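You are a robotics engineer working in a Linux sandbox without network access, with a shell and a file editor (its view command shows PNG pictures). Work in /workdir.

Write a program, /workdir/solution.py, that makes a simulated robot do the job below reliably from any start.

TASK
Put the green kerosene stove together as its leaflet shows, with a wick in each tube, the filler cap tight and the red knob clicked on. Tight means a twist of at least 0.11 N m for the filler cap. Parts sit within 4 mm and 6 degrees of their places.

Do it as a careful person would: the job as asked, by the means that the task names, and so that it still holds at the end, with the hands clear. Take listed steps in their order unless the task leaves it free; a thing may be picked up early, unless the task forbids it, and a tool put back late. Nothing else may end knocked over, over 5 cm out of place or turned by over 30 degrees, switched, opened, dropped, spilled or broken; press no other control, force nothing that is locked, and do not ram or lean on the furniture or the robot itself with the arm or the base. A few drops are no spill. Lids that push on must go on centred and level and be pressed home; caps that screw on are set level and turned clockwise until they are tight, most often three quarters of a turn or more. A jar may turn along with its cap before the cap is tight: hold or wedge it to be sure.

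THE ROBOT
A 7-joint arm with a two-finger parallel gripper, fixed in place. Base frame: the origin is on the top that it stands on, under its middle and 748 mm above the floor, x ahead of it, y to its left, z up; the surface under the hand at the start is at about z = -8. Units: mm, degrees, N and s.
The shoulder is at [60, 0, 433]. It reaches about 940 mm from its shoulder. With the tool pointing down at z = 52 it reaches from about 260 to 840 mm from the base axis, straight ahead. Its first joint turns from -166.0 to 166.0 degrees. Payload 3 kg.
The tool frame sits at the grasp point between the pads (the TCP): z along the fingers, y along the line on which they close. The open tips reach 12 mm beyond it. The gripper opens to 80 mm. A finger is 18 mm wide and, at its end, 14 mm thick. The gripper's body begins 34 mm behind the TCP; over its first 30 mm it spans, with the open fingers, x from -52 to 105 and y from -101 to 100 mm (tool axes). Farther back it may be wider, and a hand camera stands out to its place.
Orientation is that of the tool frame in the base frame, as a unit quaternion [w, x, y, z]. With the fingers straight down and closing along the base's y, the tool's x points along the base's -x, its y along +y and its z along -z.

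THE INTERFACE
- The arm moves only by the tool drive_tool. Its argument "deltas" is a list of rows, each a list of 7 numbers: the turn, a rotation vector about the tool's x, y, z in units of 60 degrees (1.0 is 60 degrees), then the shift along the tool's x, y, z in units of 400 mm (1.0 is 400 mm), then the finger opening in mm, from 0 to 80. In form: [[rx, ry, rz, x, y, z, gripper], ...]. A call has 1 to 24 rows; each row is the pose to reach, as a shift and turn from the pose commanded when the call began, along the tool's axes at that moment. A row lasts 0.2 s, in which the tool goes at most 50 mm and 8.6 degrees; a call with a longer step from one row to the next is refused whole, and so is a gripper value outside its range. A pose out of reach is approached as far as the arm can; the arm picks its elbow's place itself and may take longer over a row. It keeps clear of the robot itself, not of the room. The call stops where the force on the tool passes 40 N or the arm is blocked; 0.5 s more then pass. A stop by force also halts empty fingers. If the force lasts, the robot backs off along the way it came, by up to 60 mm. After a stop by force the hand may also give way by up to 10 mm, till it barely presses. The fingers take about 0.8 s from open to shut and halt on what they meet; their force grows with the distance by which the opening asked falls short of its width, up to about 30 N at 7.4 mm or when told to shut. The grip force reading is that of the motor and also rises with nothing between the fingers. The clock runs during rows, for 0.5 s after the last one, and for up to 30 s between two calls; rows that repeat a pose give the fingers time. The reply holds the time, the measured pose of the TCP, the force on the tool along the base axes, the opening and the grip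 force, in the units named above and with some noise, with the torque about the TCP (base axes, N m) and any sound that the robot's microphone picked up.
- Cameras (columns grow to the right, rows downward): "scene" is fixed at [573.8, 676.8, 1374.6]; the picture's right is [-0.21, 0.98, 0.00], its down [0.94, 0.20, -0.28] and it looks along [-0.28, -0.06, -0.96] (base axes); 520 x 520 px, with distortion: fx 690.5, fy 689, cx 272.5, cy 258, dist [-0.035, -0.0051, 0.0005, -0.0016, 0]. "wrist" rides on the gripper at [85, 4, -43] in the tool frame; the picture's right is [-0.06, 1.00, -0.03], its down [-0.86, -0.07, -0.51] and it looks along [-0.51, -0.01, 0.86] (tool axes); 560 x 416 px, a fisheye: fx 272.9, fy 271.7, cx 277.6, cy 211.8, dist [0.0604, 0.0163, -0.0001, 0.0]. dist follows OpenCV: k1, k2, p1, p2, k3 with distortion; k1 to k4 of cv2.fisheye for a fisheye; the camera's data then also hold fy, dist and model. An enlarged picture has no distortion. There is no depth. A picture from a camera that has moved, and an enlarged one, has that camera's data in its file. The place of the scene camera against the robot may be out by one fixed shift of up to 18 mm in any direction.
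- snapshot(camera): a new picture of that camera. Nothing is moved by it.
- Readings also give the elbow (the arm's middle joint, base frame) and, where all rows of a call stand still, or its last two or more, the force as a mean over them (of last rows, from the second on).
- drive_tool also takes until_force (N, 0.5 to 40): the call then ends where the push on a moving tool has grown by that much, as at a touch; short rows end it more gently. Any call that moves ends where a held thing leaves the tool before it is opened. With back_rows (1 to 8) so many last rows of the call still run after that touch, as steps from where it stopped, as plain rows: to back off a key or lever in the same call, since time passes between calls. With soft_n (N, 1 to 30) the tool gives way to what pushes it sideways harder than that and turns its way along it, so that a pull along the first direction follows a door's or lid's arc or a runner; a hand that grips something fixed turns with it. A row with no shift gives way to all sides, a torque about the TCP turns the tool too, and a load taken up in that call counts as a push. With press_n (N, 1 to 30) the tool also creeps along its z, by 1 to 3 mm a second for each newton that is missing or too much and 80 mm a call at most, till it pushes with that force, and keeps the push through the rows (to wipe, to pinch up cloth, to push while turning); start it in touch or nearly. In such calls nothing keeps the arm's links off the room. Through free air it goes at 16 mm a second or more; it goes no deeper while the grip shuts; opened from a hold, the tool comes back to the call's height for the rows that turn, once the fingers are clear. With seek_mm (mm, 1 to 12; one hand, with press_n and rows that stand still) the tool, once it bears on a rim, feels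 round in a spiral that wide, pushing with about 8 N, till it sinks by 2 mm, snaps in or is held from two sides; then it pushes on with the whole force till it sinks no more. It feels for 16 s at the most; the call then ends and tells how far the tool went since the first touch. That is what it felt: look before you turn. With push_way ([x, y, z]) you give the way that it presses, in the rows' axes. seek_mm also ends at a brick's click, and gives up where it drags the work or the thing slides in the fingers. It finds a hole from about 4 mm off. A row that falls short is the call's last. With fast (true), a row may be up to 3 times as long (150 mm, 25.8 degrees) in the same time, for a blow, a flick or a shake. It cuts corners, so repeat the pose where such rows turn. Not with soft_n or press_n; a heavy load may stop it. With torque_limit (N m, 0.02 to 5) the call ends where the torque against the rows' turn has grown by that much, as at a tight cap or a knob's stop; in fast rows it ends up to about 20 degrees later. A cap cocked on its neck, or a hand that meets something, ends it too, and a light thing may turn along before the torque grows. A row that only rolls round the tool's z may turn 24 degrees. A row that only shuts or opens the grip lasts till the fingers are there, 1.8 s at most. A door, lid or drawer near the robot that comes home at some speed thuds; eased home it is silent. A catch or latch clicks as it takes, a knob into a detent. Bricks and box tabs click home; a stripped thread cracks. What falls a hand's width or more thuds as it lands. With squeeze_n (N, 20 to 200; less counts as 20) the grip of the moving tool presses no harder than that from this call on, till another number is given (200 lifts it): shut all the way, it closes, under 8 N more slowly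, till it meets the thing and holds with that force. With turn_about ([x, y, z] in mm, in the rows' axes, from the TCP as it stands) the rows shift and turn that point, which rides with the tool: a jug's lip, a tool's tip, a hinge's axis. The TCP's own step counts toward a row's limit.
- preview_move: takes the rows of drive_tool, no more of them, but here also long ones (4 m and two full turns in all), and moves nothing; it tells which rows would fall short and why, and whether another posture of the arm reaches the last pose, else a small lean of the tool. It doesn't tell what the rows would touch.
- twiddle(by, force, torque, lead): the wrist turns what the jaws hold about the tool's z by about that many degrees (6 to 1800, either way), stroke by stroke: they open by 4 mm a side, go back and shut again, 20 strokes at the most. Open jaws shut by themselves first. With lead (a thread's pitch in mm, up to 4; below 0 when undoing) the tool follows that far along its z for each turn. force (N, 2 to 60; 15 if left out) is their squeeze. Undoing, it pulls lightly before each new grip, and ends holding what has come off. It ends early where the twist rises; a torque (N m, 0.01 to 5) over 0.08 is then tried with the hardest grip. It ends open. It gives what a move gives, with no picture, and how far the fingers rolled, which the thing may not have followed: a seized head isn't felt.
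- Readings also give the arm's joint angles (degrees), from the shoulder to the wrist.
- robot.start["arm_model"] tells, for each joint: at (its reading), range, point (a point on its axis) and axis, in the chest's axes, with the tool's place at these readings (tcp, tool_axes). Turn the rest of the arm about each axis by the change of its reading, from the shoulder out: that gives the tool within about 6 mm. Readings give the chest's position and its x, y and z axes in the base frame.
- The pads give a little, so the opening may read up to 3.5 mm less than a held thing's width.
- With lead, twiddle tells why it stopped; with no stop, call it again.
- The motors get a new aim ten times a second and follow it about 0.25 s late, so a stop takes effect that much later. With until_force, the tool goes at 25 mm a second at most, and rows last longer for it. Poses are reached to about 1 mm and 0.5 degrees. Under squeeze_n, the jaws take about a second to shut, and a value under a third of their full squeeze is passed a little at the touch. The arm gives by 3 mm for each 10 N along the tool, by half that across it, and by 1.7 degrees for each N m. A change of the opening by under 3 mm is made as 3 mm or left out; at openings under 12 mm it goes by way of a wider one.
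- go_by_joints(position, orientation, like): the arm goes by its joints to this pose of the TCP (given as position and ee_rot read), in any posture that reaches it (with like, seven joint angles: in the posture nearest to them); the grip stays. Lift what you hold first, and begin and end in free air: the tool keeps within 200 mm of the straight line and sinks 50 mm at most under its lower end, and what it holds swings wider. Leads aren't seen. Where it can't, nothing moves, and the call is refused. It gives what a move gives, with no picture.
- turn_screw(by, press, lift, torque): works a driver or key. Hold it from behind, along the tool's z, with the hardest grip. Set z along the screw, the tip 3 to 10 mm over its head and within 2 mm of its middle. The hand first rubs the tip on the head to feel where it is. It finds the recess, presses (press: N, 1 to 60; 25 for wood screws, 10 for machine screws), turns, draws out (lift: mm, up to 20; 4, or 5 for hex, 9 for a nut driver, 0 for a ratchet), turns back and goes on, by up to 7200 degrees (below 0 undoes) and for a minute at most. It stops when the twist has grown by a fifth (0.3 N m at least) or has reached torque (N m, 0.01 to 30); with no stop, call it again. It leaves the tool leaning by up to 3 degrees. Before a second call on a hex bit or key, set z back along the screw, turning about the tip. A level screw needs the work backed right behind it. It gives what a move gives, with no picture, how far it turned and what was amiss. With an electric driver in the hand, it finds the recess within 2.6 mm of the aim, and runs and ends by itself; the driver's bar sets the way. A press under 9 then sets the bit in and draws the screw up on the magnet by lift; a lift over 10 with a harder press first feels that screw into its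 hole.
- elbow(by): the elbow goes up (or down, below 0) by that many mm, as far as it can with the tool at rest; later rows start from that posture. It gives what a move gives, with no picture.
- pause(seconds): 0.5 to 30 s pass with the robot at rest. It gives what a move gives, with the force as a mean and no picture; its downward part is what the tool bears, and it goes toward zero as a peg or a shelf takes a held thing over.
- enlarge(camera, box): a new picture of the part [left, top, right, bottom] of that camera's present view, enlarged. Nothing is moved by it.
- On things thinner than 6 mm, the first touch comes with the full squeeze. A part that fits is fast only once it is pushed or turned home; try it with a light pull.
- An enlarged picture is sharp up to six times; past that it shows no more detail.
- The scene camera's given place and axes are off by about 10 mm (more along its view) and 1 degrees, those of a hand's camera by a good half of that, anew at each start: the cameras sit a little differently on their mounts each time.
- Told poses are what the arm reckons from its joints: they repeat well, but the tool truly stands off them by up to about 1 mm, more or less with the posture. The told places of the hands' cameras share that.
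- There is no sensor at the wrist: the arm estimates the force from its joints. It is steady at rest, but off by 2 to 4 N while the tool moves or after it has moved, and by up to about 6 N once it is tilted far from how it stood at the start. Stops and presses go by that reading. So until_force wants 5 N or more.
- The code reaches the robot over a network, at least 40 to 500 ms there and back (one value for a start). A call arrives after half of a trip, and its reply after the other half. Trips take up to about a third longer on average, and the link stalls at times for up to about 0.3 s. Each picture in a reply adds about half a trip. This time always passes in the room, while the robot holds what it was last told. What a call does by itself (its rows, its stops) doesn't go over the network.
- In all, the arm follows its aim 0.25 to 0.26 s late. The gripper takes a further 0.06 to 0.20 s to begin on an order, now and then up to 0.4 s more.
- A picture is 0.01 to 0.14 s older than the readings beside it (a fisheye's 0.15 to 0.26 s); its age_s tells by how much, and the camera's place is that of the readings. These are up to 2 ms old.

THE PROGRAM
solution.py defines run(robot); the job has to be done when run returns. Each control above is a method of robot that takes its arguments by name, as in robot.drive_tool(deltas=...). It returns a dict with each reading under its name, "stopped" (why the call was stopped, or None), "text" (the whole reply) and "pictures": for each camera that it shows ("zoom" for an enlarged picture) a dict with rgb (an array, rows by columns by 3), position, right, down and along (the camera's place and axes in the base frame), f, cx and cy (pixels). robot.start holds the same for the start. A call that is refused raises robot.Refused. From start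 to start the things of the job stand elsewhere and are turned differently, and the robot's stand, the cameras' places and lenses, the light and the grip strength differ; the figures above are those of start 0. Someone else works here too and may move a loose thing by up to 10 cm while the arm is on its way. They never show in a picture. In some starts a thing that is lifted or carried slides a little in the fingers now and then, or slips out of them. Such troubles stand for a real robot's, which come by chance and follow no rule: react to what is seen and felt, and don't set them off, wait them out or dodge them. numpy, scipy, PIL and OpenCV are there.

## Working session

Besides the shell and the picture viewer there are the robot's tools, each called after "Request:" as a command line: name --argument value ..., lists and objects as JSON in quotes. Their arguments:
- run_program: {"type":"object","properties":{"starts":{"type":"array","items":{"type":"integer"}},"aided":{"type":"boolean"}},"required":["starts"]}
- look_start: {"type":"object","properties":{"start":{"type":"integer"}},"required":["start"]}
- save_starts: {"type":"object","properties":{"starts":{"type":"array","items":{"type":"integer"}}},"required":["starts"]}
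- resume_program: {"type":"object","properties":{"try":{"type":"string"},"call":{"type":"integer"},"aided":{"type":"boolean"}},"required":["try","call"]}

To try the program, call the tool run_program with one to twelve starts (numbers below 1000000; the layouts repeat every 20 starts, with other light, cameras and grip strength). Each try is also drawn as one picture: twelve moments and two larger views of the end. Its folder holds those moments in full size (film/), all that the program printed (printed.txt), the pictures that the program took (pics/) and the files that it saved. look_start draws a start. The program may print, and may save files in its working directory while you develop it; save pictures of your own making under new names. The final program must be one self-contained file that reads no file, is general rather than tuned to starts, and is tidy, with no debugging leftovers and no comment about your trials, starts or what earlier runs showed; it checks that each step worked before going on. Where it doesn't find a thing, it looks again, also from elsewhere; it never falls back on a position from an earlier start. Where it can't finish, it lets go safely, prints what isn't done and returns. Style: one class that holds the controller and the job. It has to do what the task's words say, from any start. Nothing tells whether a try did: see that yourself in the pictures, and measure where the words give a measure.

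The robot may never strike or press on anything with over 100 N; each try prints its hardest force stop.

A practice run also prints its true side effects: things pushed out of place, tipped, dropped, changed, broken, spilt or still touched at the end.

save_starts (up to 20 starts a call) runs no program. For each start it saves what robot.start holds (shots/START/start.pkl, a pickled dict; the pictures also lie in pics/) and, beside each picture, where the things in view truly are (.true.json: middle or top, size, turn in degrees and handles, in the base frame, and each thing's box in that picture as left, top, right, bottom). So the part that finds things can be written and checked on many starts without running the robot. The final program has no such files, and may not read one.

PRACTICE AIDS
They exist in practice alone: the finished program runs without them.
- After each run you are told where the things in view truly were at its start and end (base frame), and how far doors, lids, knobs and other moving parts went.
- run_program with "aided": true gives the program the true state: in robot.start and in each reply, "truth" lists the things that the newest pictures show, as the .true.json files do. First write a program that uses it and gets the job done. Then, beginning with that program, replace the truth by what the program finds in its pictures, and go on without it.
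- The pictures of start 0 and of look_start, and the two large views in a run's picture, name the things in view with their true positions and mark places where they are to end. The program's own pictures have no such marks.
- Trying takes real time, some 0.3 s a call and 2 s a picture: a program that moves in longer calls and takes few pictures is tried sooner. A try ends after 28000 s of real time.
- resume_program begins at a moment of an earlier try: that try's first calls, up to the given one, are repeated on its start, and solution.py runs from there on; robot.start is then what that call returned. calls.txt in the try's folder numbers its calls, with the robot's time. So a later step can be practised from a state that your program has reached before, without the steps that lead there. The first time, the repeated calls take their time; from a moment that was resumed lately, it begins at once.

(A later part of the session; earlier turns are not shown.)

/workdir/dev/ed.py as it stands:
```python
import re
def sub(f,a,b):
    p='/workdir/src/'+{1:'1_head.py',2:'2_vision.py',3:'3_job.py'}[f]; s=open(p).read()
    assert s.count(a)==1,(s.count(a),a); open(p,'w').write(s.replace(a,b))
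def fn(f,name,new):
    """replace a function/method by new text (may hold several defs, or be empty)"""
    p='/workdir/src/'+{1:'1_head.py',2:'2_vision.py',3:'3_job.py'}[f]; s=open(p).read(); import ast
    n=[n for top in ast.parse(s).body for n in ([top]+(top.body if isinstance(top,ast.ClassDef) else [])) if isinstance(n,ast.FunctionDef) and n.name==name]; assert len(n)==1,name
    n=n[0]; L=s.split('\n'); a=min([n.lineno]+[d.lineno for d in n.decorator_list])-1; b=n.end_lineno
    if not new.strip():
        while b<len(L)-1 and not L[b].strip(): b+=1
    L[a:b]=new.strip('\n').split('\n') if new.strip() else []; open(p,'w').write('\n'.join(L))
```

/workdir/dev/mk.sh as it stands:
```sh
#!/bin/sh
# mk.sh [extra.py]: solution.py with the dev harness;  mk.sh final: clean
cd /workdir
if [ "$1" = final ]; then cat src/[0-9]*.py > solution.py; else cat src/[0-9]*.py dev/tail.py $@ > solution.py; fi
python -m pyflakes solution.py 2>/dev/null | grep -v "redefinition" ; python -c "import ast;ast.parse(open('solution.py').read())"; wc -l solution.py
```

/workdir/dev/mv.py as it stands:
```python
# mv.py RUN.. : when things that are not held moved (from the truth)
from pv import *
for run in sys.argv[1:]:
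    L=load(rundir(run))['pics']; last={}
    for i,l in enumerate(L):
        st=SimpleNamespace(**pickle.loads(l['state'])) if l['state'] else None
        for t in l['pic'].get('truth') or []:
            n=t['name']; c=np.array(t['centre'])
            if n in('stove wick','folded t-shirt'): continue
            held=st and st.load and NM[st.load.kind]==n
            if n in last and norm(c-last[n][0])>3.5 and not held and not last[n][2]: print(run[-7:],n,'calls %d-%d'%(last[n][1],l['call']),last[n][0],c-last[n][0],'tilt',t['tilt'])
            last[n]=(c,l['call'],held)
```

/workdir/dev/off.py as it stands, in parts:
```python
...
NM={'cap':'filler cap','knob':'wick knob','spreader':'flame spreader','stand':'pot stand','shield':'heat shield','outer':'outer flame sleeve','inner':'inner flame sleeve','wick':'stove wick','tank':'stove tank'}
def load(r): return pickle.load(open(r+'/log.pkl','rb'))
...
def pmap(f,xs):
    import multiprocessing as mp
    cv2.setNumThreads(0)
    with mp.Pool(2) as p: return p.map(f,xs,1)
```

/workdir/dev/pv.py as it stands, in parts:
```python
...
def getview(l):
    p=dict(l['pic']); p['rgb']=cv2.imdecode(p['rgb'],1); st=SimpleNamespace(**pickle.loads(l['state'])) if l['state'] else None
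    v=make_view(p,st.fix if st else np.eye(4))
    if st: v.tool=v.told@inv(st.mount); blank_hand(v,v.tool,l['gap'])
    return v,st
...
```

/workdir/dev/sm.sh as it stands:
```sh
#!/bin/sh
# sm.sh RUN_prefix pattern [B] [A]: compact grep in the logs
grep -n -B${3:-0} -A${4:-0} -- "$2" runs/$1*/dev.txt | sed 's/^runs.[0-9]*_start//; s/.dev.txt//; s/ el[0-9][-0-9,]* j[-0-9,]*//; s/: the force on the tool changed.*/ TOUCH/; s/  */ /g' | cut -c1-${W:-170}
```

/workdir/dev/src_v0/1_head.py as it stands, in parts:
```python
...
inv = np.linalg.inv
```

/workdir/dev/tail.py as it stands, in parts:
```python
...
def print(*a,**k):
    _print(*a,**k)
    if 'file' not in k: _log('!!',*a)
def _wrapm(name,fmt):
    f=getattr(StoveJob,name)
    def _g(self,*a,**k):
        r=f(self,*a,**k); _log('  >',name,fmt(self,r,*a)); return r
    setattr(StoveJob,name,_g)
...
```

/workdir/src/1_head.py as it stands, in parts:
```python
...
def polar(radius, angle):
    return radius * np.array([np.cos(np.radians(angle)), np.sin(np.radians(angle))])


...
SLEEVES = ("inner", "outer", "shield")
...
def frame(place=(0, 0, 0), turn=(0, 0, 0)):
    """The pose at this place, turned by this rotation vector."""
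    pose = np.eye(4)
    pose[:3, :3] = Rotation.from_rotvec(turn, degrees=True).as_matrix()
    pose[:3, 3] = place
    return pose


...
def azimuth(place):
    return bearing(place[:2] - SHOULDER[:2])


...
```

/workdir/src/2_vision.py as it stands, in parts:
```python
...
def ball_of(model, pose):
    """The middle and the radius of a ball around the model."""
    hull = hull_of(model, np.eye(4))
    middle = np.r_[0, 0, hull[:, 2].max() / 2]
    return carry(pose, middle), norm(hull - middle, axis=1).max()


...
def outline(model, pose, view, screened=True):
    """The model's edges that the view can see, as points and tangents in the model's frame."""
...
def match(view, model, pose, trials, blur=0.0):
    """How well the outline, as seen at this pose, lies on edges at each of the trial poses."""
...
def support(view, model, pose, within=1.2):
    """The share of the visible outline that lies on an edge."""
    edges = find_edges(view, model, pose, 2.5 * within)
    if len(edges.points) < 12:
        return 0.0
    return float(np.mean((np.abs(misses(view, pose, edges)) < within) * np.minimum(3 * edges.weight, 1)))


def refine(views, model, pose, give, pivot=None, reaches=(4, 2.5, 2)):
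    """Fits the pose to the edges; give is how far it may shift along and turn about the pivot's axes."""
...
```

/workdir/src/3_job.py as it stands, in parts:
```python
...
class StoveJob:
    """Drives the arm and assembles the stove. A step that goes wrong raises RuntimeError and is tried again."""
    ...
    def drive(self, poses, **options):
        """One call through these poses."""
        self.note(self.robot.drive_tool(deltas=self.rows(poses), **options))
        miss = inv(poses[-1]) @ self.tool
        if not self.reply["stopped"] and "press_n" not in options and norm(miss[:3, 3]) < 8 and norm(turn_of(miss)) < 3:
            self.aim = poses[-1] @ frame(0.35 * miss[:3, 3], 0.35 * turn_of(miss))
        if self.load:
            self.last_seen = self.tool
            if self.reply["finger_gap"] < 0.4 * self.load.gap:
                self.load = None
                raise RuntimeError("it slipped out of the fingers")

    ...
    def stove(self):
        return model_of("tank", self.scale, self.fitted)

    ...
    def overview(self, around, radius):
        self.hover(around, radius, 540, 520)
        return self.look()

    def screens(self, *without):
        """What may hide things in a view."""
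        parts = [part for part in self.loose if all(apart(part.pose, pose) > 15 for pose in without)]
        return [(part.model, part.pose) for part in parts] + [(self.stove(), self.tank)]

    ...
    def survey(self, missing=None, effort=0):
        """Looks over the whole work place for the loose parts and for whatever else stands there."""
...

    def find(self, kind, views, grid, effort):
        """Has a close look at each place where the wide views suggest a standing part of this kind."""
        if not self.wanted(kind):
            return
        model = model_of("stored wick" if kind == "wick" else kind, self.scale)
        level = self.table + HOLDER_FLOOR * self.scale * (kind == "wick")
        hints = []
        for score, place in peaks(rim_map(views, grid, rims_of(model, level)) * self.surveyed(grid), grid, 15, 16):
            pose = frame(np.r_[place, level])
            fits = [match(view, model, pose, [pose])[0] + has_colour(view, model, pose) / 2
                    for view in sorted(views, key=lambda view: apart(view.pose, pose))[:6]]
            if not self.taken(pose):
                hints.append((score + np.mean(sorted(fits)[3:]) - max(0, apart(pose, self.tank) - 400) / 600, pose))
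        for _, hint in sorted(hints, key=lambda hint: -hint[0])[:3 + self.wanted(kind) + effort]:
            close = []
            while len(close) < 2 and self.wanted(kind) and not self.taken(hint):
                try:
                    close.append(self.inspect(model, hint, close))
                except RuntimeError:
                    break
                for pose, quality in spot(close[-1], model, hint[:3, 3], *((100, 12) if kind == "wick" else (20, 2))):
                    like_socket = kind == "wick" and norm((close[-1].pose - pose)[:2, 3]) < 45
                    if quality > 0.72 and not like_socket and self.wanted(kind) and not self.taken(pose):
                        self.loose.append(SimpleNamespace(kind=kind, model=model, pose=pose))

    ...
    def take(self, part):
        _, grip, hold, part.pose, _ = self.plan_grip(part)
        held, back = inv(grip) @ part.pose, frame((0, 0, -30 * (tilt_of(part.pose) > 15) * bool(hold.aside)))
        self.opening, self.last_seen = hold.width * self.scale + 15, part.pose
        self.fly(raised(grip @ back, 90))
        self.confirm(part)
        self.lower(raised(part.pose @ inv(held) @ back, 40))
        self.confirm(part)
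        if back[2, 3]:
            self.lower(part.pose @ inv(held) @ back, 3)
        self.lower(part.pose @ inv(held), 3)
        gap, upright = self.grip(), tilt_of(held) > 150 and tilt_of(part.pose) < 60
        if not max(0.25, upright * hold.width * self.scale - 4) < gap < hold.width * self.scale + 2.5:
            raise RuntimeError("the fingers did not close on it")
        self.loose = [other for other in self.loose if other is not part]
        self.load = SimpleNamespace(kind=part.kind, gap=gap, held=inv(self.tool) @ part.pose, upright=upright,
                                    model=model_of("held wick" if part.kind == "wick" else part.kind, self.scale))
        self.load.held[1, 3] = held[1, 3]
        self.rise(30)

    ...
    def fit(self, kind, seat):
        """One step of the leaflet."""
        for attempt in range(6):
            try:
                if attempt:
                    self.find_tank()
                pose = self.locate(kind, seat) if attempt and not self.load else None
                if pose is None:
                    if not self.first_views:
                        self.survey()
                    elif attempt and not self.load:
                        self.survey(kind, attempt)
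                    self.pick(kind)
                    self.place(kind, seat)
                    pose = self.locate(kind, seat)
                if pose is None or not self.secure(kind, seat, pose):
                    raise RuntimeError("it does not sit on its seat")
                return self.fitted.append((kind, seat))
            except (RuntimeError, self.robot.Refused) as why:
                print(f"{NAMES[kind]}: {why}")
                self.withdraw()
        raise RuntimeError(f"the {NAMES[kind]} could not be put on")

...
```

View /workdir/v/a.png

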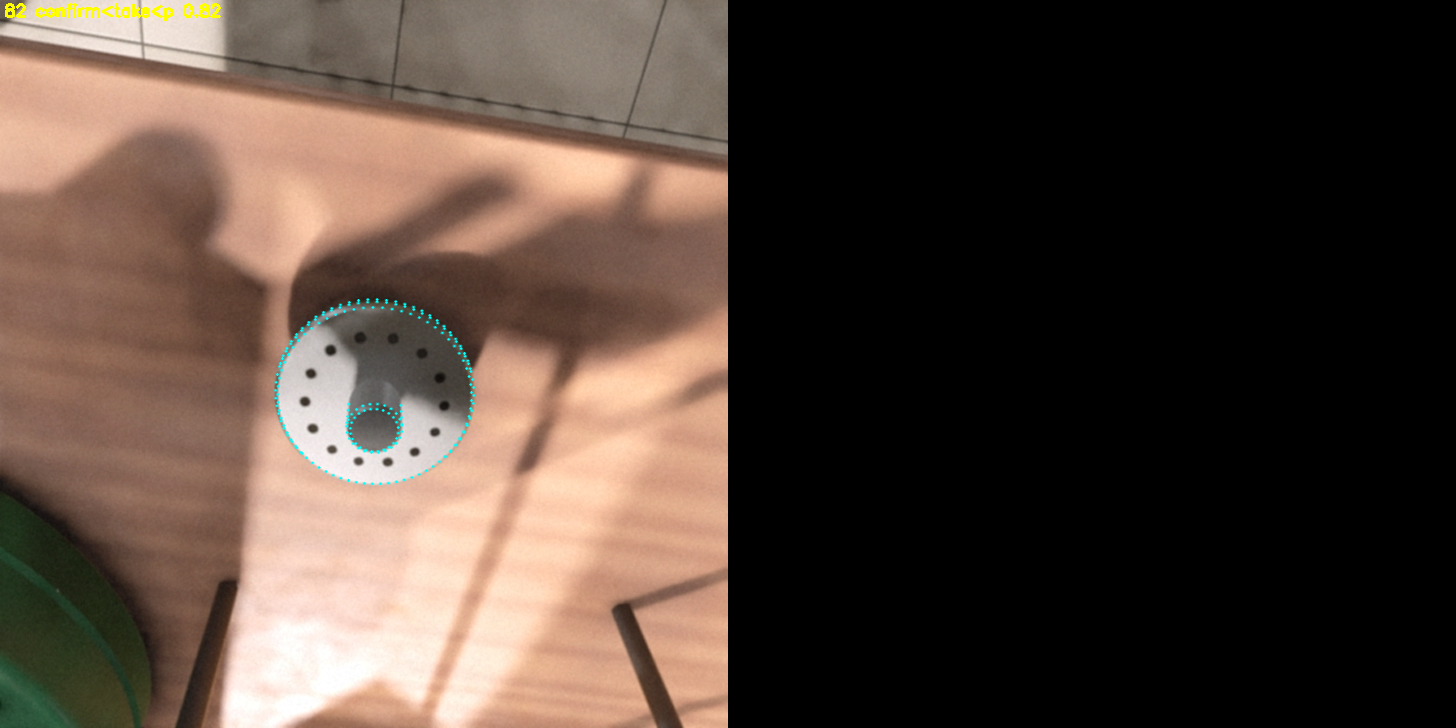

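```bash
cd /workdir && cat > dev/t_ov.py <<'E'
from pv import *
import collections
def one(R):
    D=load(R); P=D['pics']; st=next(getview(l)[1] for l in P if l['who'].startswith('confirm'))
    j=StoveJob.__new__(StoveJob); j.__dict__.update(vars(st)); out=[]; rng=np.random.default_rng(1)
    sv=[l for l in P if l['who'].startswith('overview<survey')][:15]
    for l in sv[5:12:2]:
        v=getview(l)[0]
        for kind,m,p in [(x.kind,x.model,x.pose) for x in j.loose if x.kind in SLEEVES+('stand',)]+[('tank',j.stove(),j.tank)]:
            T=[t for t in l['pic']['truth'] if t['name']==NM[kind]]
            if not T or norm(np.array(T[0]['centre'][:2])-p[:2,3])>6: continue
            for good,q in ((1,p),(0,frame(np.r_[polar(rng.uniform(20,100),rng.uniform(0,360)),0])@p)):
                v.screens=j.screens(p)[:-1] if kind=='tank' else j.screens(p)
                share=len(outline(m,q,v)[0])/len(outline(m,q,v,False)[0])
                if share>0.5:
                    r=refine([v],m,q,(1,1,0,0,0,0),reaches=(3,2))
                    out.append((kind,good,support(v,m,r,0.9),match(v,m,r,[r])[0]))
    return out
res=sum(pmap(one,sorted(glob.glob('runs/036*')+glob.glob('runs/037*'))),[])
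for k in SLEEVES+('stand','tank'):
    for g in (1,0):
        a=np.array([r[2:] for r in res if r[0]==k and r[1]==g]); pc=[0,3,10,50] if g else [100,97,90,50]
        print(k,g,len(a),np.percentile(a[:,0],pc),np.percentile(a[:,1],pc))
E
time python dev/t_ov.py
```

```text
inner 1 82 [0.51 0.56 0.63 0.72] [0.74 0.78 0.8  0.89]
inner 0 77 [0.57 0.53 0.49 0.37] [0.34 0.29 0.27 0.15]
outer 1 81 [0.42 0.58 0.64 0.81] [0.65 0.76 0.8  0.87]
outer 0 83 [0.48 0.42 0.38 0.28] [0.3  0.24 0.2  0.1 ]
shield 1 94 [0.58 0.67 0.71 0.81] [0.74 0.78 0.8  0.85]
shield 0 90 [0.44 0.41 0.39 0.33] [0.31 0.28 0.27 0.14]
stand 1 89 [0.71 0.78 0.8  0.87] [0.72 0.73 0.73 0.77]
stand 0 90 [0.42 0.4  0.39 0.32] [0.21 0.2  0.18 0.14]
tank 1 96 [0.49 0.58 0.62 0.68] [0.54 0.55 0.63 0.7 ]
tank 0 96 [0.42 0.41 0.38 0.34] [0.25 0.23 0.21 0.18]
real	0m39.296s
user	1m14.249s
sys	0m1.780s
```

```bash
cd /workdir/dev && cat > p27.py <<'E'
from ed import *
sub(3,"""            if self.reply["finger_gap"] < 0.4 * self.load.gap:""","""            if self.reply["finger_gap"] < 0.4 * self.load.gap and self.reply["finger_force"] < 0.9 * self.load.force:""")
sub(3,"""        self.load = SimpleNamespace(kind=part.kind, gap=gap, held=inv(self.tool) @ part.pose, upright=upright,
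""","""        self.load = SimpleNamespace(kind=part.kind, gap=gap, force=self.reply["finger_force"],
                                    held=inv(self.tool) @ part.pose, upright=upright,
""")
sub(3,'''    def find(self, kind, views, grid, effort):''','''    def is_unchanged(self, kind):
        """Whether the stove and the tall parts on the way to a part of this kind still stand where they stood."""
        ends = [self.tank] + [part.pose for part in self.loose if part.kind == kind][:1]
        view = self.overview(np.mean([azimuth(pose[:3, 3]) for pose in ends]), 500)
        things = self.screens()
        for model, pose in things:
            view.screens = [other for other in things if other[1] is not pose]
            in_view = len(outline(model, pose, view)[0]) > len(outline(model, pose, view, screened=False)[0]) / 2
            if in_view and ball_of(model, pose)[1] > 40:
                if match(view, model, pose, [refine([view], model, pose, (1, 1, 0, 0, 0, 0))])[0] < 0.44:
                    return False
        return True

    def find(self, kind, views, grid, effort):''')
sub(3,"""                    if not self.first_views:
                        self.survey()
                    elif attempt and not self.load:
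                        self.survey(kind, attempt)
""","""                    missing = kind if attempt and self.first_views else None
                    if not self.load and (missing or not self.first_views):
                        self.survey(missing, attempt)
                    if not self.load and not self.is_unchanged(kind):
                        self.survey(missing, attempt)
""")
E
python p27.py && cd .. && cat >> dev/tail.py <<'E'
_wrapm('is_unchanged',lambda j,r,k:'%s %s'%(k,r))
E
dev/mk.sh
```

```text
1672 solution.py
```

Request:
run_program --starts '[325,329,330,331,332,333,334,335,336,337,338,339]' --aided true

```text
start 325: the program ran to its end; ended at 967 s after 415 calls; force stops 0; side effects: none; picture: runs/038_start325/film.png
truly, at the start (base frame, mm): stove tank middle [92.0, 468.0, 50.0], turned 154.0 degrees; stove wick middle [95.0, 676.0, 26.0], turned -81.0 degrees; stove wick middle [61.0, 656.0, 26.0], turned -17.0 degrees; stove wick middle [75.0, 711.0, 26.0], turned 3.0 degrees; stove wick middle [41.0, 690.0, 26.0], turned -139.0 degrees; stove wick middle [54.0, 745.0, 26.0], turned 178.0 degrees; stove wick middle [20.0, 724.0, 26.0], turned 11.0 degrees; inner flame sleeve middle [-20.0, 780.0, 36.0], turned -157.0 degrees; outer flame sleeve middle [-227.0, 702.0, 43.0], turned 148.0 degrees; flame spreader middle [336.0, 397.0, 8.0], turned 179.0 degrees; heat shield middle [271.0, 251.0, 50.0], turned -136.0 degrees; pot stand middle [-65.0, 612.0, 63.0], turned 133.0 degrees; filler cap middle [397.0, 459.0, 3.0], turned 103.0 degrees; wick knob middle [475.0, 383.0, 4.0], turned -121.0 degrees; stove leaflet middle [-177.0, 419.0, 121.0], turned 138.0 degrees; wick holder middle [58.0, 700.0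, 7.0], turned 121.0 degrees
truly, at the end (base frame, mm): stove tank middle [91.0, 467.0, 50.0], turned 154.0 degrees; stove wick middle [61.0, 482.0, 101.0], turned -87.0 degrees; stove wick middle [121.0, 453.0, 101.0], turned -33.0 degrees; stove wick middle [64.0, 449.0, 101.0], turned -44.0 degrees; stove wick middle [88.0, 500.0, 101.0], turned -165.0 degrees; stove wick middle [93.0, 435.0, 101.0], turned 142.0 degrees; stove wick middle [118.0, 486.0, 101.0], turned -76.0 degrees; inner flame sleeve middle [91.0, 467.0, 115.0], turned 97.0 degrees; outer flame sleeve middle [92.0, 467.0, 111.0], turned 94.0 degrees; flame spreader middle [91.0, 467.0, 160.0], turned -146.0 degrees; heat shield middle [91.0, 466.0, 107.0], turned -53.0 degrees; pot stand middle [91.0, 467.0, 120.0], turned 154.0 degrees; filler cap middle [127.0, 541.0, 63.0], turned 160.0 degrees; stove leaflet middle [-177.0, 419.0, 121.0], turned 138.0 degrees; wick holder middle [58.0, 700.0, 7.0], turned 121.0 degrees
The stove is put together.

start 329: the program ran to its end; ended at 1157 s after 493 calls; force stops 0; side effects: none; picture: runs/038_start329/film.png
truly, at the start (base frame, mm): stove tank middle [248.0, 479.0, 46.0], turned 150.0 degrees; stove wick middle [244.0, 711.0, 23.0], turned -91.0 degrees; stove wick middle [213.0, 688.0, 23.0], turned -2.0 degrees; stove wick middle [221.0, 742.0, 23.0], turned -149.0 degrees; stove wick middle [190.0, 719.0, 23.0], turned -68.0 degrees; stove wick middle [197.0, 773.0, 23.0], turned -77.0 degrees; stove wick middle [166.0, 749.0, 23.0], turned -145.0 degrees; inner flame sleeve middle [69.0, 773.0, 32.0], turned 159.0 degrees; outer flame sleeve middle [-76.0, 690.0, 39.0], turned 154.0 degrees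; flame spreader middle [419.0, 529.0, 5.0], turned -144.0 degrees; heat shield middle [99.0, 596.0, 46.0], turned 138.0 degrees; pot stand middle [368.0, 252.0, 58.0], turned 147.0 degrees; filler cap middle [618.0, 318.0, 0.0], turned 119.0 degrees; wick knob middle [519.0, 317.0, 1.0], turned -163.0 degrees; plunger middle [508.0, 169.0, 60.0], turned -178.0 degrees; barrel lid middle [559.0, 238.0, 2.0], turned 91.0 degrees
truly, at the end (base frame, mm): stove tank middle [248.0, 479.0, 46.0], turned 150.0 degrees; stove wick middle [221.0, 495.0, 95.0], turned -81.0 degrees; stove wick middle [248.0, 448.0, 95.0], turned -52.0 degrees; stove wick middle [221.0, 463.0, 95.0], turned -149.0 degrees; stove wick middle [276.0, 463.0, 95.0], turned -98.0 degrees; stove wick middle [275.0, 496.0, 95.0], turned 135.0 degrees; inner flame sleeve middle [248.0, 479.0, 109.0], turned -171.0 degrees; outer flame sleeve middle [247.0, 479.0, 105.0], turned 155.0 degrees; flame spreader middle [249.0, 479.0, 153.0], turned 156.0 degrees; heat shield middle [249.0, 479.0, 101.0], turned 120.0 degrees; pot stand middle [248.0, 480.0, 114.0], turned 150.0 degrees; filler cap middle [288.0, 548.0, 58.0], turned -13.0 degrees; wick knob middle [167.0, 479.0, 62.0], turned 157.0 degrees; stove leaflet middle [-12.0, 398.0, 118.0], turned 135.0 degrees; wick holder middle [205.0, 731.0, 4.0], turned 127.0 degrees
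heat shield: it isn't where it was
The stove is put together.

start 330: the program ran to its end; ended at 1226 s after 456 calls; force stops 0; side effects: none; picture: runs/038_start330/film.png
truly, at the start (base frame, mm): stove tank middle [415.0, 299.0, 49.0], turned 99.0 degrees; stove wick middle [562.0, 485.0, 25.0], turned -165.0 degrees; stove wick middle [524.0, 477.0, 25.0], turned -122.0 degrees; stove wick middle [554.0, 523.0, 25.0], turned 91.0 degrees; stove wick middle [516.0, 515.0, 25.0], turned 4.0 degrees; stove wick middle [547.0, 561.0, 25.0], turned -168.0 degrees; stove wick middle [508.0, 553.0, 25.0], turned -88.0 degrees; inner flame sleeve middle [501.0, 633.0, 34.0], turned 25.0 degrees; outer flame sleeve middle [303.0, 662.0, 41.0], turned 31.0 degrees; flame spreader middle [536.0, -49.0, 8.0], turned -42.0 degrees; heat shield middle [335.0, 24.0, 48.0], turned 9.0 degrees; pot stand middle [364.0, 508.0, 61.0], turned 94.0 degrees; filler cap middle [556.0, 129.0, 2.0], turned 19.0 degrees; wick knob middle [558.0, 177.0, 3.0], turned -103.0 degrees; stove leaflet middle [122.0, 418.0, 125.0], turned 94.0 degrees
truly, at the end (base frame, mm): stove tank middle [354.0, 298.0, 49.0], turned 97.0 degrees; stove wick middle [350.0, 330.0, 98.0], turned -158.0 degrees; stove wick middle [358.0, 267.0, 98.0], turned -144.0 degrees; stove wick middle [325.0, 310.0, 98.0], turned 8.0 degrees; stove wick middle [384.0, 286.0, 98.0], turned -51.0 degrees; stove wick middle [328.0, 279.0, 98.0], turned 149.0 degrees; inner flame sleeve middle [354.0, 298.0, 112.0], turned -38.0 degrees; outer flame sleeve middle [354.0, 299.0, 108.0], turned -23.0 degrees; flame spreader middle [355.0, 298.0, 156.0], turned 7.0 degrees; heat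 shield middle [355.0, 299.0, 104.0], turned -2.0 degrees; pot stand middle [355.0, 299.0, 117.0], turned 97.0 degrees; filler cap middle [433.0, 308.0, 61.0], turned 172.0 degrees; wick knob middle [306.0, 362.0, 65.0], turned -137.0 degrees; stove leaflet middle [122.0, 418.0, 125.0], turned 94.0 degrees; wick holder middle [535.0, 519.0, 7.0], turned 101.0 degrees
filler cap: the tank isn't seen where it was
filler cap: the tank isn't seen where it was
red knob: the tank isn't seen where it was
The stove is put together.

start 331: the program ran to its end; ended at 1241 s after 495 calls; force stops 0; side effects: none; picture: runs/038_start331/film.png
truly, at the start (base frame, mm): stove tank middle [268.0, 467.0, 50.0], turned 144.0 degrees; stove wick middle [212.0, 673.0, 26.0], turned 98.0 degrees; stove wick middle [173.0, 672.0, 26.0], turned 8.0 degrees; stove wick middle [211.0, 713.0, 26.0], turned -173.0 degrees; stove wick middle [172.0, 712.0, 26.0], turned 19.0 degrees; stove wick middle [210.0, 753.0, 26.0], turned 101.0 degrees; stove wick middle [170.0, 752.0, 26.0], turned -99.0 degrees; inner flame sleeve middle [39.0, 798.0, 35.0], turned 5.0 degrees; outer flame sleeve middle [121.0, 555.0, 42.0], turned -145.0 degrees; flame spreader middle [310.0, 649.0, 8.0], turned 138.0 degrees; heat shield middle [-75.0, 683.0, 49.0], turned 149.0 degrees; pot stand middle [492.0, 320.0, 63.0], turned -41.0 degrees; filler cap middle [441.0, 522.0, 2.0], turned -31.0 degrees; wick knob middle [383.0, 552.0, 3.0], turned 48.0 degrees; stove leaflet middle [-5.0, 364.0, 123.0], turned 135.0 degrees
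truly, at the end (base frame, mm): stove tank middle [268.0, 467.0, 50.0], turned 144.0 degrees; stove wick middle [270.0, 500.0, 100.0], turned 162.0 degrees; stove wick middle [298.0, 480.0, 100.0], turned -68.0 degrees; stove wick middle [294.0, 448.0, 100.0], turned 131.0 degrees; stove wick middle [264.0, 434.0, 100.0], turned 4.0 degrees; inner flame sleeve middle [268.0, 467.0, 115.0], turned -81.0 degrees; outer flame sleeve middle [267.0, 466.0, 111.0], turned -162.0 degrees; flame spreader middle [268.0, 466.0, 160.0], turned 53.0 degrees; heat shield middle [268.0, 466.0, 106.0], turned 105.0 degrees; pot stand middle [268.0, 466.0, 120.0], turned 24.0 degrees; filler cap middle [315.0, 533.0, 63.0], turned -129.0 degrees; wick knob middle [185.0, 475.0, 66.0], turned 1.0 degrees; stove leaflet middle [-5.0, 364.0, 123.0], turned 135.0 degrees; wick holder middle [191.0, 713.0, 7.0], turned 92.0 degrees
heat shield: it isn't where it was
The stove is put together.

start 332: the program ran to its end; ended at 1147 s after 433 calls; force stops 0; side effects: none; picture: runs/038_start332/film.png
truly, at the start (base frame, mm): stove tank middle [405.0, 304.0, 55.0], turned 70.0 degrees; stove wick middle [496.0, 474.0, 30.0], turned 61.0 degrees; stove wick middle [455.0, 483.0, 30.0], turned -8.0 degrees; stove wick middle [505.0, 515.0, 30.0], turned -162.0 degrees; stove wick middle [465.0, 524.0, 30.0], turned 86.0 degrees; stove wick middle [515.0, 556.0, 30.0], turned 7.0 degrees; stove wick middle [474.0, 565.0, 30.0], turned 66.0 degrees; inner flame sleeve middle [501.0, 635.0, 39.0], turned 89.0 degrees; outer flame sleeve middle [334.0, 497.0, 47.0], turned 59.0 degrees; flame spreader middle [596.0, -12.0, 11.0], turned 10.0 degrees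; heat shield middle [336.0, 684.0, 54.0], turned 106.0 degrees; pot stand middle [385.0, 73.0, 68.0], turned -109.0 degrees; filler cap middle [577.0, 315.0, 5.0], turned -74.0 degrees; wick knob middle [560.0, 218.0, 6.0], turned -57.0 degrees; stove leaflet middle [134.0, 446.0, 124.0], turned 92.0 degrees; wick holder middle [485.0, 519.0, 10.0], turned 77.0 degrees
truly, at the end (base frame, mm): stove tank middle [405.0, 305.0, 55.0], turned 70.0 degrees; stove wick middle [371.0, 299.0, 108.0], turned 90.0 degrees; stove wick middle [428.0, 279.0, 108.0], turned 2.0 degrees; stove wick middle [417.0, 337.0, 108.0], turned 179.0 degrees; stove wick middle [394.0, 273.0, 108.0], turned -3.0 degrees; stove wick middle [439.0, 311.0, 108.0], turned 76.0 degrees; inner flame sleeve middle [406.0, 305.0, 123.0], turned 70.0 degrees; outer flame sleeve middle [405.0, 305.0, 118.0], turned 91.0 degrees; flame spreader middle [406.0, 304.0, 170.0], turned 51.0 degrees; heat shield middle [405.0, 305.0, 114.0], turned 146.0 degrees; pot stand middle [406.0, 305.0, 128.0], turned -50.0 degrees; filler cap middle [486.0, 276.0, 68.0], turned -58.0 degrees; wick knob middle [390.0, 390.0, 72.0], turned -61.0 degrees; stove leaflet middle [134.0, 446.0, 124.0], turned 92.0 degrees; wick holder middle [485.0, 519.0, 10.0], turned 77.0 degrees
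The stove is put together.

start 333: the program ran to its end; ended at 1166 s after 454 calls; force stops 0; side effects: none; picture: runs/038_start333/film.png
truly, at the start (base frame, mm): stove tank middle [451.0, 460.0, 53.0], turned 138.0 degrees; stove wick middle [408.0, 675.0, 28.0], turned -165.0 degrees; stove wick middle [380.0, 644.0, 28.0], turned 138.0 degrees; stove wick middle [376.0, 704.0, 28.0], turned -53.0 degrees; stove wick middle [348.0, 672.0, 28.0], turned -21.0 degrees; stove wick middle [345.0, 732.0, 28.0], turned -28.0 degrees; stove wick middle [316.0, 700.0, 28.0], turned -100.0 degrees; inner flame sleeve middle [301.0, 780.0, 37.0], turned 57.0 degrees; outer flame sleeve middle [96.0, 698.0, 45.0], turned 6.0 degrees; flame spreader middle [706.0, 289.0, 8.0], turned -43.0 degrees; heat shield middle [233.0, 555.0, 52.0], turned 102.0 degrees; pot stand middle [553.0, 177.0, 66.0], turned 120.0 degrees; filler cap middle [530.0, 582.0, 2.0], turned -33.0 degrees; wick knob middle [584.0, 371.0, 3.0], turned -155.0 degrees; stove leaflet middle [153.0, 343.0, 123.0], turned 128.0 degrees
truly, at the end (base frame, mm): stove tank middle [451.0, 460.0, 53.0], turned 138.0 degrees; stove wick middle [418.0, 450.0, 106.0], turned 85.0 degrees; stove wick middle [484.0, 471.0, 106.0], turned -75.0 degrees; stove wick middle [443.0, 426.0, 106.0], turned -13.0 degrees; stove wick middle [477.0, 437.0, 106.0], turned -132.0 degrees; inner flame sleeve middle [452.0, 460.0, 122.0], turned 53.0 degrees; outer flame sleeve middle [451.0, 460.0, 118.0], turned -45.0 degrees; flame spreader middle [453.0, 460.0, 170.0], turned -112.0 degrees; heat shield middle [452.0, 461.0, 113.0], turned 162.0 degrees; pot stand middle [452.0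, 460.0, 127.0], turned 137.0 degrees; filler cap middle [510.0, 525.0, 66.0], turned 143.0 degrees; wick knob middle [365.0, 479.0, 70.0], turned -118.0 degrees; stove leaflet middle [153.0, 343.0, 123.0], turned 128.0 degrees; wick holder middle [362.0, 688.0, 7.0], turned 138.0 degrees
The stove is put together.

start 334: the program ran to its end; ended at 1604 s after 610 calls; force stops 0; side effects: none; picture: runs/038_start334/film.png
truly, at the start (base frame, mm): stove tank middle [453.0, -123.0, 60.0], turned 70.0 degrees; stove wick middle [669.0, -14.0, 34.0], turned 99.0 degrees; stove wick middle [638.0, 17.0, 34.0], turned 88.0 degrees; stove wick middle [700.0, 17.0, 34.0], turned -6.0 degrees; stove wick middle [669.0, 48.0, 34.0], turned 118.0 degrees; stove wick middle [731.0, 48.0, 34.0], turned 46.0 degrees; stove wick middle [700.0, 79.0, 34.0], turned -47.0 degrees; inner flame sleeve middle [833.0, 135.0, 44.0], turned -53.0 degrees; outer flame sleeve middle [730.0, 191.0, 52.0], turned -71.0 degrees; flame spreader middle [382.0, -406.0, 14.0], turned 61.0 degrees; heat shield middle [576.0, 100.0, 59.0], turned -114.0 degrees; pot stand middle [245.0, -252.0, 74.0], turned 55.0 degrees; filler cap middle [291.0, -83.0, 8.0], turned 53.0 degrees; wick knob middle [436.0, -310.0, 9.0], turned -137.0 degrees; stove leaflet middle [408.0, 236.0, 123.0], turned 57.0 degrees; wick holder middle [684.0, 32.0, 13.0], turned 45.0 degrees
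truly, at the end (base frame, mm): stove tank middle [453.0, -123.0, 60.0], turned 70.0 degrees; stove wick middle [466.0, -89.0, 115.0], turned 69.0 degrees; stove wick middle [441.0, -156.0, 115.0], turned 67.0 degrees; stove wick middle [430.0, -95.0, 115.0], turned -126.0 degrees; stove wick middle [418.0, -128.0, 115.0], turned -34.0 degrees; stove wick middle [477.0, -150.0, 115.0], turned -78.0 degrees; inner flame sleeve middle [453.0, -122.0, 131.0], turned -143.0 degrees; outer flame sleeve middle [454.0, -122.0, 126.0], turned -108.0 degrees; flame spreader middle [453.0, -123.0, 180.0], turned -31.0 degrees; heat shield middle [453.0, -122.0, 122.0], turned 154.0 degrees; pot stand middle [453.0, -122.0, 136.0], turned 69.0 degrees; filler cap middle [537.0, -153.0, 74.0], turned 64.0 degrees; wick knob middle [438.0, -34.0, 78.0], turned -18.0 degrees
filler cap: it was not found
The stove is put together.

start 335: the program ran to its end; ended at 1234 s after 515 calls; force stops 0; side effects: none; picture: runs/038_start335/film.png
truly, at the start (base frame, mm): stove tank middle [142.0, 481.0, 50.0], turned 122.0 degrees; stove wick middle [96.0, 753.0, 24.0], turned 82.0 degrees; stove wick middle [85.0, 712.0, 24.0], turned 8.0 degrees; stove wick middle [55.0, 764.0, 24.0], turned 123.0 degrees; stove wick middle [43.0, 723.0, 24.0], turned -45.0 degrees; stove wick middle [14.0, 776.0, 24.0], turned -41.0 degrees; stove wick middle [2.0, 735.0, 24.0], turned 154.0 degrees; inner flame sleeve middle [-119.0, 772.0, 34.0], turned 30.0 degrees; outer flame sleeve middle [-182.0, 682.0, 42.0], turned 151.0 degrees; flame spreader middle [310.0, 376.0, 5.0], turned 173.0 degrees; heat shield middle [-28.0, 614.0, 49.0], turned 121.0 degrees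; pot stand middle [242.0, 226.0, 64.0], turned 40.0 degrees; filler cap middle [316.0, 559.0, -1.0], turned 143.0 degrees; wick knob middle [255.0, 629.0, 0.0], turned -128.0 degrees; stove leaflet middle [-164.0, 411.0, 117.0], turned 139.0 degrees
truly, at the end (base frame, mm): stove tank middle [142.0, 481.0, 50.0], turned 122.0 degrees; stove wick middle [123.0, 511.0, 104.0], turned 74.0 degrees; stove wick middle [125.0, 450.0, 104.0], turned -20.0 degrees; stove wick middle [177.0, 482.0, 104.0], turned -33.0 degrees; stove wick middle [159.0, 512.0, 104.0], turned -40.0 degrees; stove wick middle [160.0, 451.0, 104.0], turned 95.0 degrees; inner flame sleeve middle [143.0, 480.0, 120.0], turned -79.0 degrees; outer flame sleeve middle [142.0, 481.0, 115.0], turned 113.0 degrees; flame spreader middle [142.0, 479.0, 168.0], turned 74.0 degrees; heat shield middle [142.0, 480.0, 111.0], turned 130.0 degrees; pot stand middle [142.0, 480.0, 125.0], turned 122.0 degrees; filler cap middle [217.0, 527.0, 64.0], turned -172.0 degrees; wick knob middle [64.0, 523.0, 68.0], turned 154.0 degrees; stove leaflet middle [-164.0, 411.0, 117.0], turned 139.0 degrees
The stove is put together.

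start 336: the program ran to its end; ended at 1160 s after 447 calls; force stops 0; side effects: none; picture: runs/038_start336/film.png
truly, at the start (base frame, mm): stove tank middle [433.0, 219.0, 51.0], turned 100.0 degrees; stove wick middle [452.0, 564.0, 25.0], turned 134.0 degrees; stove wick middle [411.0, 552.0, 25.0], turned 31.0 degrees; stove wick middle [440.0, 606.0, 25.0], turned 31.0 degrees; stove wick middle [399.0, 593.0, 25.0], turned -33.0 degrees; stove wick middle [428.0, 647.0, 25.0], turned -18.0 degrees; stove wick middle [387.0, 635.0, 25.0], turned -17.0 degrees; inner flame sleeve middle [650.0, 586.0, 35.0], turned 142.0 degrees; outer flame sleeve middle [595.0, 497.0, 43.0], turned -46.0 degrees; flame spreader middle [514.0, 25.0, 6.0], turned 163.0 degrees; heat shield middle [428.0, 445.0, 50.0], turned 100.0 degrees; pot stand middle [362.0, -31.0, 65.0], turned 92.0 degrees; filler cap middle [567.0, 65.0, 0.0], turned 170.0 degrees; wick knob middle [515.0, -73.0, 1.0], turned -158.0 degrees; stove leaflet middle [225.0, 435.0, 121.0], turned 85.0 degrees
truly, at the end (base frame, mm): stove tank middle [433.0, 219.0, 51.0], turned 100.0 degrees; stove wick middle [466.0, 207.0, 105.0], turned 94.0 degrees; stove wick middle [406.0, 197.0, 105.0], turned -100.0 degrees; stove wick middle [439.0, 185.0, 105.0], turned -37.0 degrees; stove wick middle [427.0, 254.0, 105.0], turned -59.0 degrees; stove wick middle [400.0, 232.0, 105.0], turned -87.0 degrees; inner flame sleeve middle [433.0, 219.0, 121.0], turned 147.0 degrees; outer flame sleeve middle [433.0, 219.0, 116.0], turned -38.0 degrees; flame spreader middle [433.0, 220.0, 169.0], turned 112.0 degrees; heat shield middle [434.0, 220.0, 112.0], turned 100.0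 degrees; pot stand middle [433.0, 219.0, 126.0], turned 100.0 degrees; filler cap middle [520.0, 234.0, 65.0], turned -129.0 degrees; wick knob middle [377.0, 288.0, 69.0], turned -18.0 degrees; stove leaflet middle [225.0, 435.0, 121.0], turned 85.0 degrees
The stove is put together.

start 337: the program ran to its end; ended at 1136 s after 446 calls; force stops 0; side effects: none; picture: runs/038_start337/film.png
truly, at the start (base frame, mm): stove tank middle [530.0, 327.0, 49.0], turned 110.0 degrees; stove wick middle [617.0, 548.0, 23.0], turned -90.0 degrees; stove wick middle [576.0, 538.0, 23.0], turned 55.0 degrees; stove wick middle [607.0, 589.0, 23.0], turned 157.0 degrees; stove wick middle [566.0, 579.0, 23.0], turned -74.0 degrees; stove wick middle [597.0, 630.0, 23.0], turned -26.0 degrees; stove wick middle [556.0, 620.0, 23.0], turned 71.0 degrees; inner flame sleeve middle [474.0, 666.0, 33.0], turned -105.0 degrees; outer flame sleeve middle [385.0, 669.0, 40.0], turned 70.0 degrees; flame spreader middle [635.0, 48.0, 4.0], turned -155.0 degrees; heat shield middle [469.0, 517.0, 48.0], turned 95.0 degrees; pot stand middle [398.0, 47.0, 62.0], turned -71.0 degrees; filler cap middle [597.0, 132.0, -2.0], turned -87.0 degrees; wick knob middle [670.0, 348.0, -1.0], turned -124.0 degrees; plunger middle [420.0, -131.0, 54.0], turned 42.0 degrees; press barrel middle [491.0, -229.0, 36.0], turned 53.0 degrees
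truly, at the end (base frame, mm): stove tank middle [531.0, 327.0, 49.0], turned 110.0 degrees; stove wick middle [519.0, 360.0, 102.0], turned -150.0 degrees; stove wick middle [509.0, 301.0, 102.0], turned -35.0 degrees; stove wick middle [497.0, 333.0, 102.0], turned 8.0 degrees; stove wick middle [565.0, 321.0, 102.0], turned -164.0 degrees; stove wick middle [542.0, 295.0, 102.0], turned 101.0 degrees; inner flame sleeve middle [531.0, 327.0, 117.0], turned -85.0 degrees; outer flame sleeve middle [532.0, 328.0, 113.0], turned 89.0 degrees; flame spreader middle [531.0, 328.0, 165.0], turned -124.0 degrees; heat shield middle [530.0, 327.0, 108.0], turned 107.0 degrees; pot stand middle [530.0, 327.0, 122.0], turned -10.0 degrees; filler cap middle [612.0, 357.0, 62.0], turned 165.0 degrees; wick knob middle [463.0, 383.0, 66.0], turned 76.0 degrees; stove leaflet middle [240.0, 454.0, 121.0], turned 96.0 degrees
The stove is put together.

start 338: the program ran to its end; ended at 1152 s after 448 calls; force stops 0; side effects: none; picture: runs/038_start338/film.png
truly, at the start (base frame, mm): stove tank middle [239.0, 478.0, 56.0], turned 142.0 degrees; stove wick middle [215.0, 717.0, 32.0], turned 78.0 degrees; stove wick middle [182.0, 691.0, 32.0], turned -48.0 degrees; stove wick middle [189.0, 749.0, 32.0], turned -146.0 degrees; stove wick middle [157.0, 723.0, 32.0], turned -54.0 degrees; stove wick middle [163.0, 782.0, 32.0], turned 150.0 degrees; stove wick middle [131.0, 756.0, 32.0], turned 89.0 degrees; inner flame sleeve middle [74.0, 819.0, 41.0], turned 24.0 degrees; outer flame sleeve middle [-48.0, 674.0, 49.0], turned 148.0 degrees; flame spreader middle [593.0, 291.0, 13.0], turned 99.0 degrees; heat shield middle [62.0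, 608.0, 56.0], turned 122.0 degrees; pot stand middle [403.0, 225.0, 70.0], turned 111.0 degrees; filler cap middle [571.0, 390.0, 7.0], turned -21.0 degrees; wick knob middle [496.0, 348.0, 8.0], turned -118.0 degrees; stove leaflet middle [-42.0, 404.0, 130.0], turned 136.0 degrees
truly, at the end (base frame, mm): stove tank middle [239.0, 479.0, 56.0], turned 143.0 degrees; stove wick middle [234.0, 444.0, 109.0], turned -96.0 degrees; stove wick middle [206.0, 466.0, 109.0], turned -143.0 degrees; stove wick middle [265.0, 458.0, 109.0], turned -151.0 degrees; stove wick middle [271.0, 492.0, 109.0], turned 12.0 degrees; inner flame sleeve middle [238.0, 479.0, 125.0], turned 7.0 degrees; outer flame sleeve middle [239.0, 479.0, 120.0], turned 54.0 degrees; flame spreader middle [239.0, 478.0, 172.0], turned 143.0 degrees; heat shield middle [239.0, 480.0, 116.0], turned 107.0 degrees; pot stand middle [239.0, 479.0, 130.0], turned 142.0 degrees; filler cap middle [291.0, 546.0, 70.0], turned -131.0 degrees; stove leaflet middle [-42.0, 404.0, 130.0], turned 136.0 degrees
The stove is put together.

start 339: the program ran to its end; ended at 1132 s after 469 calls; force stops 0; side effects: none; picture: runs/038_start339/film.png
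truly, at the start (base frame, mm): stove tank middle [270.0, 481.0, 48.0], turned 145.0 degrees; stove wick middle [193.0, 682.0, 24.0], turned 51.0 degrees; stove wick middle [157.0, 666.0, 24.0], turned 41.0 degrees; stove wick middle [177.0, 718.0, 24.0], turned -113.0 degrees; stove wick middle [141.0, 702.0, 24.0], turned 167.0 degrees; stove wick middle [161.0, 755.0, 24.0], turned -138.0 degrees; stove wick middle [124.0, 738.0, 24.0], turned -120.0 degrees; inner flame sleeve middle [81.0, 803.0, 33.0], turned -55.0 degrees; outer flame sleeve middle [-111.0, 702.0, 40.0], turned 33.0 degrees; flame spreader middle [474.0, 353.0, 6.0], turned 135.0 degrees; heat shield middle [90.0, 593.0, 47.0], turned -168.0 degrees; pot stand middle [311.0, 157.0, 60.0], turned 145.0 degrees; filler cap middle [391.0, 404.0, 0.0], turned 53.0 degrees; wick knob middle [480.0, 442.0, 1.0], turned -153.0 degrees; plunger middle [449.0, 152.0, 60.0], turned 88.0 degrees; barrel lid middle [574.0, 136.0, 3.0], turned 127.0 degrees
truly, at the end (base frame, mm): stove tank middle [271.0, 482.0, 48.0], turned 145.0 degrees; stove wick middle [241.0, 468.0, 98.0], turned -54.0 degrees; stove wick middle [274.0, 514.0, 98.0], turned 155.0 degrees; stove wick middle [300.0, 495.0, 98.0], turned 42.0 degrees; stove wick middle [269.0, 450.0, 98.0], turned 157.0 degrees; stove wick middle [298.0, 463.0, 98.0], turned -174.0 degrees; inner flame sleeve middle [271.0, 481.0, 112.0], turned -80.0 degrees; outer flame sleeve middle [270.0, 481.0, 108.0], turned 30.0 degrees; flame spreader middle [271.0, 481.0, 157.0], turned 160.0 degrees; heat shield middle [272.0, 482.0, 104.0], turned 177.0 degrees; pot stand middle [271.0, 481.0, 117.0], turned -95.0 degrees; filler cap middle [317.0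, 548.0, 60.0], turned -155.0 degrees; wick knob middle [189.0, 488.0, 64.0], turned -98.0 degrees; wick holder middle [159.0, 710.0, 5.0], turned 114.0 degrees; stove leaflet middle [-57.0, 414.0, 123.0], turned 136.0 degrees
The stove is put together.
```

```bash
cd /workdir; python dev/mv.py runs/038_start330 | head -5; W=130 dev/sm.sh 038_start330 'track_tank<\|find_tank\|!!' | grep -v "tank 0.[0-2]" | head -22; python dev/mv.py runs/038_start334 | head -4; W=130 dev/sm.sh 038_start334 ' cap [01q]\|!!\|is_unch' | head -20; grep -c "is_unchanged.*False" runs/038*/dev.txt | grep -v ":0"
```

```text
tart330 stove tank calls 72-75 [415. 299.  49.] [-61.  -1.   0.] tilt 0
34: #23 track_tank<find_tank tank 0.89 [413.8 298.8 -4.3] tilt 0.0 yaw 99.3 err [-1.2 -0.2 -0.1] tilt 0 yaw 0.3 
35: #23 find_tank<survey tank 0.89 [413.8 298.8 -4.3] tilt 0.0 yaw 99.3 err [-1.2 -0.2 -0.1] tilt 0 yaw 0.3 
36: #23 find_tank<survey tank 0.89 [413.8 298.8 -4.3] tilt 0.0 yaw 99.3 err [-1.2 -0.2 -0.1] tilt 0 yaw 0.3 
--
94:!! filler cap: the tank isn't seen where it was
--
100: #36 find_tank tank 0.89 [354.1 297.8 -4.3] tilt 0.0 yaw 96.9 err [ 0.1 -0.2 -0.1] tilt 0 yaw -0.1 
103: #36 find_tank tank 0.89 [354.1 297.8 -4.3] tilt 0.0 yaw 96.9 err [ 0.1 -0.2 -0.1] tilt 0 yaw -0.1 
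--
105: #37 track_tank<find_tank tank 0.77 [353.6 297.9 -4.3] tilt 0.0 yaw 96.9 err [-0.4 -0.1 -0.1] tilt 0 yaw -0.1 
106: #37 find_tank tank 0.77 [353.6 297.9 -4.3] tilt 0.0 yaw 96.9 err [-0.4 -0.1 -0.1] tilt 0 yaw -0.1 
107: #37 find_tank tank 0.77 [353.6 297.9 -4.3] tilt 0.0 yaw 96.9 err [-0.4 -0.1 -0.1] tilt 0 yaw -0.1 
--
112: #38 track_tank<line_up tank 0.50 [353.7 297.6 -4.3] tilt 0.0 yaw 96.9 err [-0.3 -0.4 -0.1] tilt 0 yaw -0.1 
113:!! filler cap: the tank isn't seen where it was
--
117: #39 track_tank<find_tank tank 0.86 [353.6 297.5 -4.3] tilt 0.0 yaw 96.9 err [-0.4 -0.5 -0.1] tilt 0 yaw -0.1 
118: #39 find_tank tank 0.86 [353.6 297.5 -4.3] tilt 0.0 yaw 96.9 err [-0.4 -0.5 -0.1] tilt 0 yaw -0.1 
119: #39 find_tank tank 0.86 [353.6 297.5 -4.3] tilt 0.0 yaw 96.9 err [-0.4 -0.5 -0.1] tilt 0 yaw -0.1 
--
124: #40 track_tank<line_up tank 0.75 [355. 297.9 -4.3] tilt 0.0 yaw 96.8 err [ 1. -0.1 -0.1] tilt 0 yaw -0.2 
--
tart334 filler cap calls 245-327 [ 537. -153.   78.] [ 0.  0. -4.] tilt 0
86: #32 find<survey cap 1.00 [290. -84.3 -0.3] tilt 0.0 err [-1. -1.3 0. ] tilt 0 
87: #32 find<survey cap 0.16 [ 312.2 -100.8 -0.3] tilt 0.0 err [ 21.2 -17.8 0. ] tilt 0 
--
89: #33 find<survey cap 0.34 [291.6 -78.5 -0.3] tilt 0.0 err [0.6 4.5 0. ] tilt 0 
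90: #33 find<survey cap 0.26 [287.8 -97. -0.3] tilt 0.0 err [ -3.2 -14. 0. ] tilt 0 
--
92: #34 find<survey cap 0.34 [ 151.4 -415.1 -0.3] tilt 0.0 err [-139.6 -332.1 0. ] tilt 0 
93: #34 find<survey cap 0.31 [ 160.8 -426.9 -0.3] tilt 0.0 err [-130.2 -343.9 0. ] tilt 0 
--
95: #35 find<survey cap 0.30 [ 161.7 -413.9 -0.3] tilt 0.0 err [-129.3 -330.9 0. ] tilt 0 
96: #35 find<survey cap 0.23 [ 162.5 -426.2 -0.3] tilt 0.0 err [-128.5 -343.2 0. ] tilt 0 
--
102: #36 find<survey cap 0.37 [521.9 299. -0.3] tilt 0.0 err [230.9 382. 0. ] tilt 0 
103: #36 find<survey cap 0.27 [529.1 311.5 -0.3] tilt 0.0 err [238.1 394.5 0. ] tilt 0 
--
105: #37 find<survey cap 0.51 [521.2 305.6 -0.3] tilt 0.0 err [230.2 388.6 0. ] tilt 0 
106: #37 find<survey cap 0.56 [530.9 311. -0.3] tilt 0.0 err [239.9 394. 0. ] tilt 0 
--
110: #38 find<survey cap 0.48 [394.8 85.3 -0.3] tilt 0.0 err [103.8 168.3 0. ] tilt 0 
111: #38 find<survey cap 0.45 [398.1 93.3 -0.3] tilt 0.0 err [107.1 176.3 0. ] tilt 0 
runs/038_start335/dev.txt:1
```

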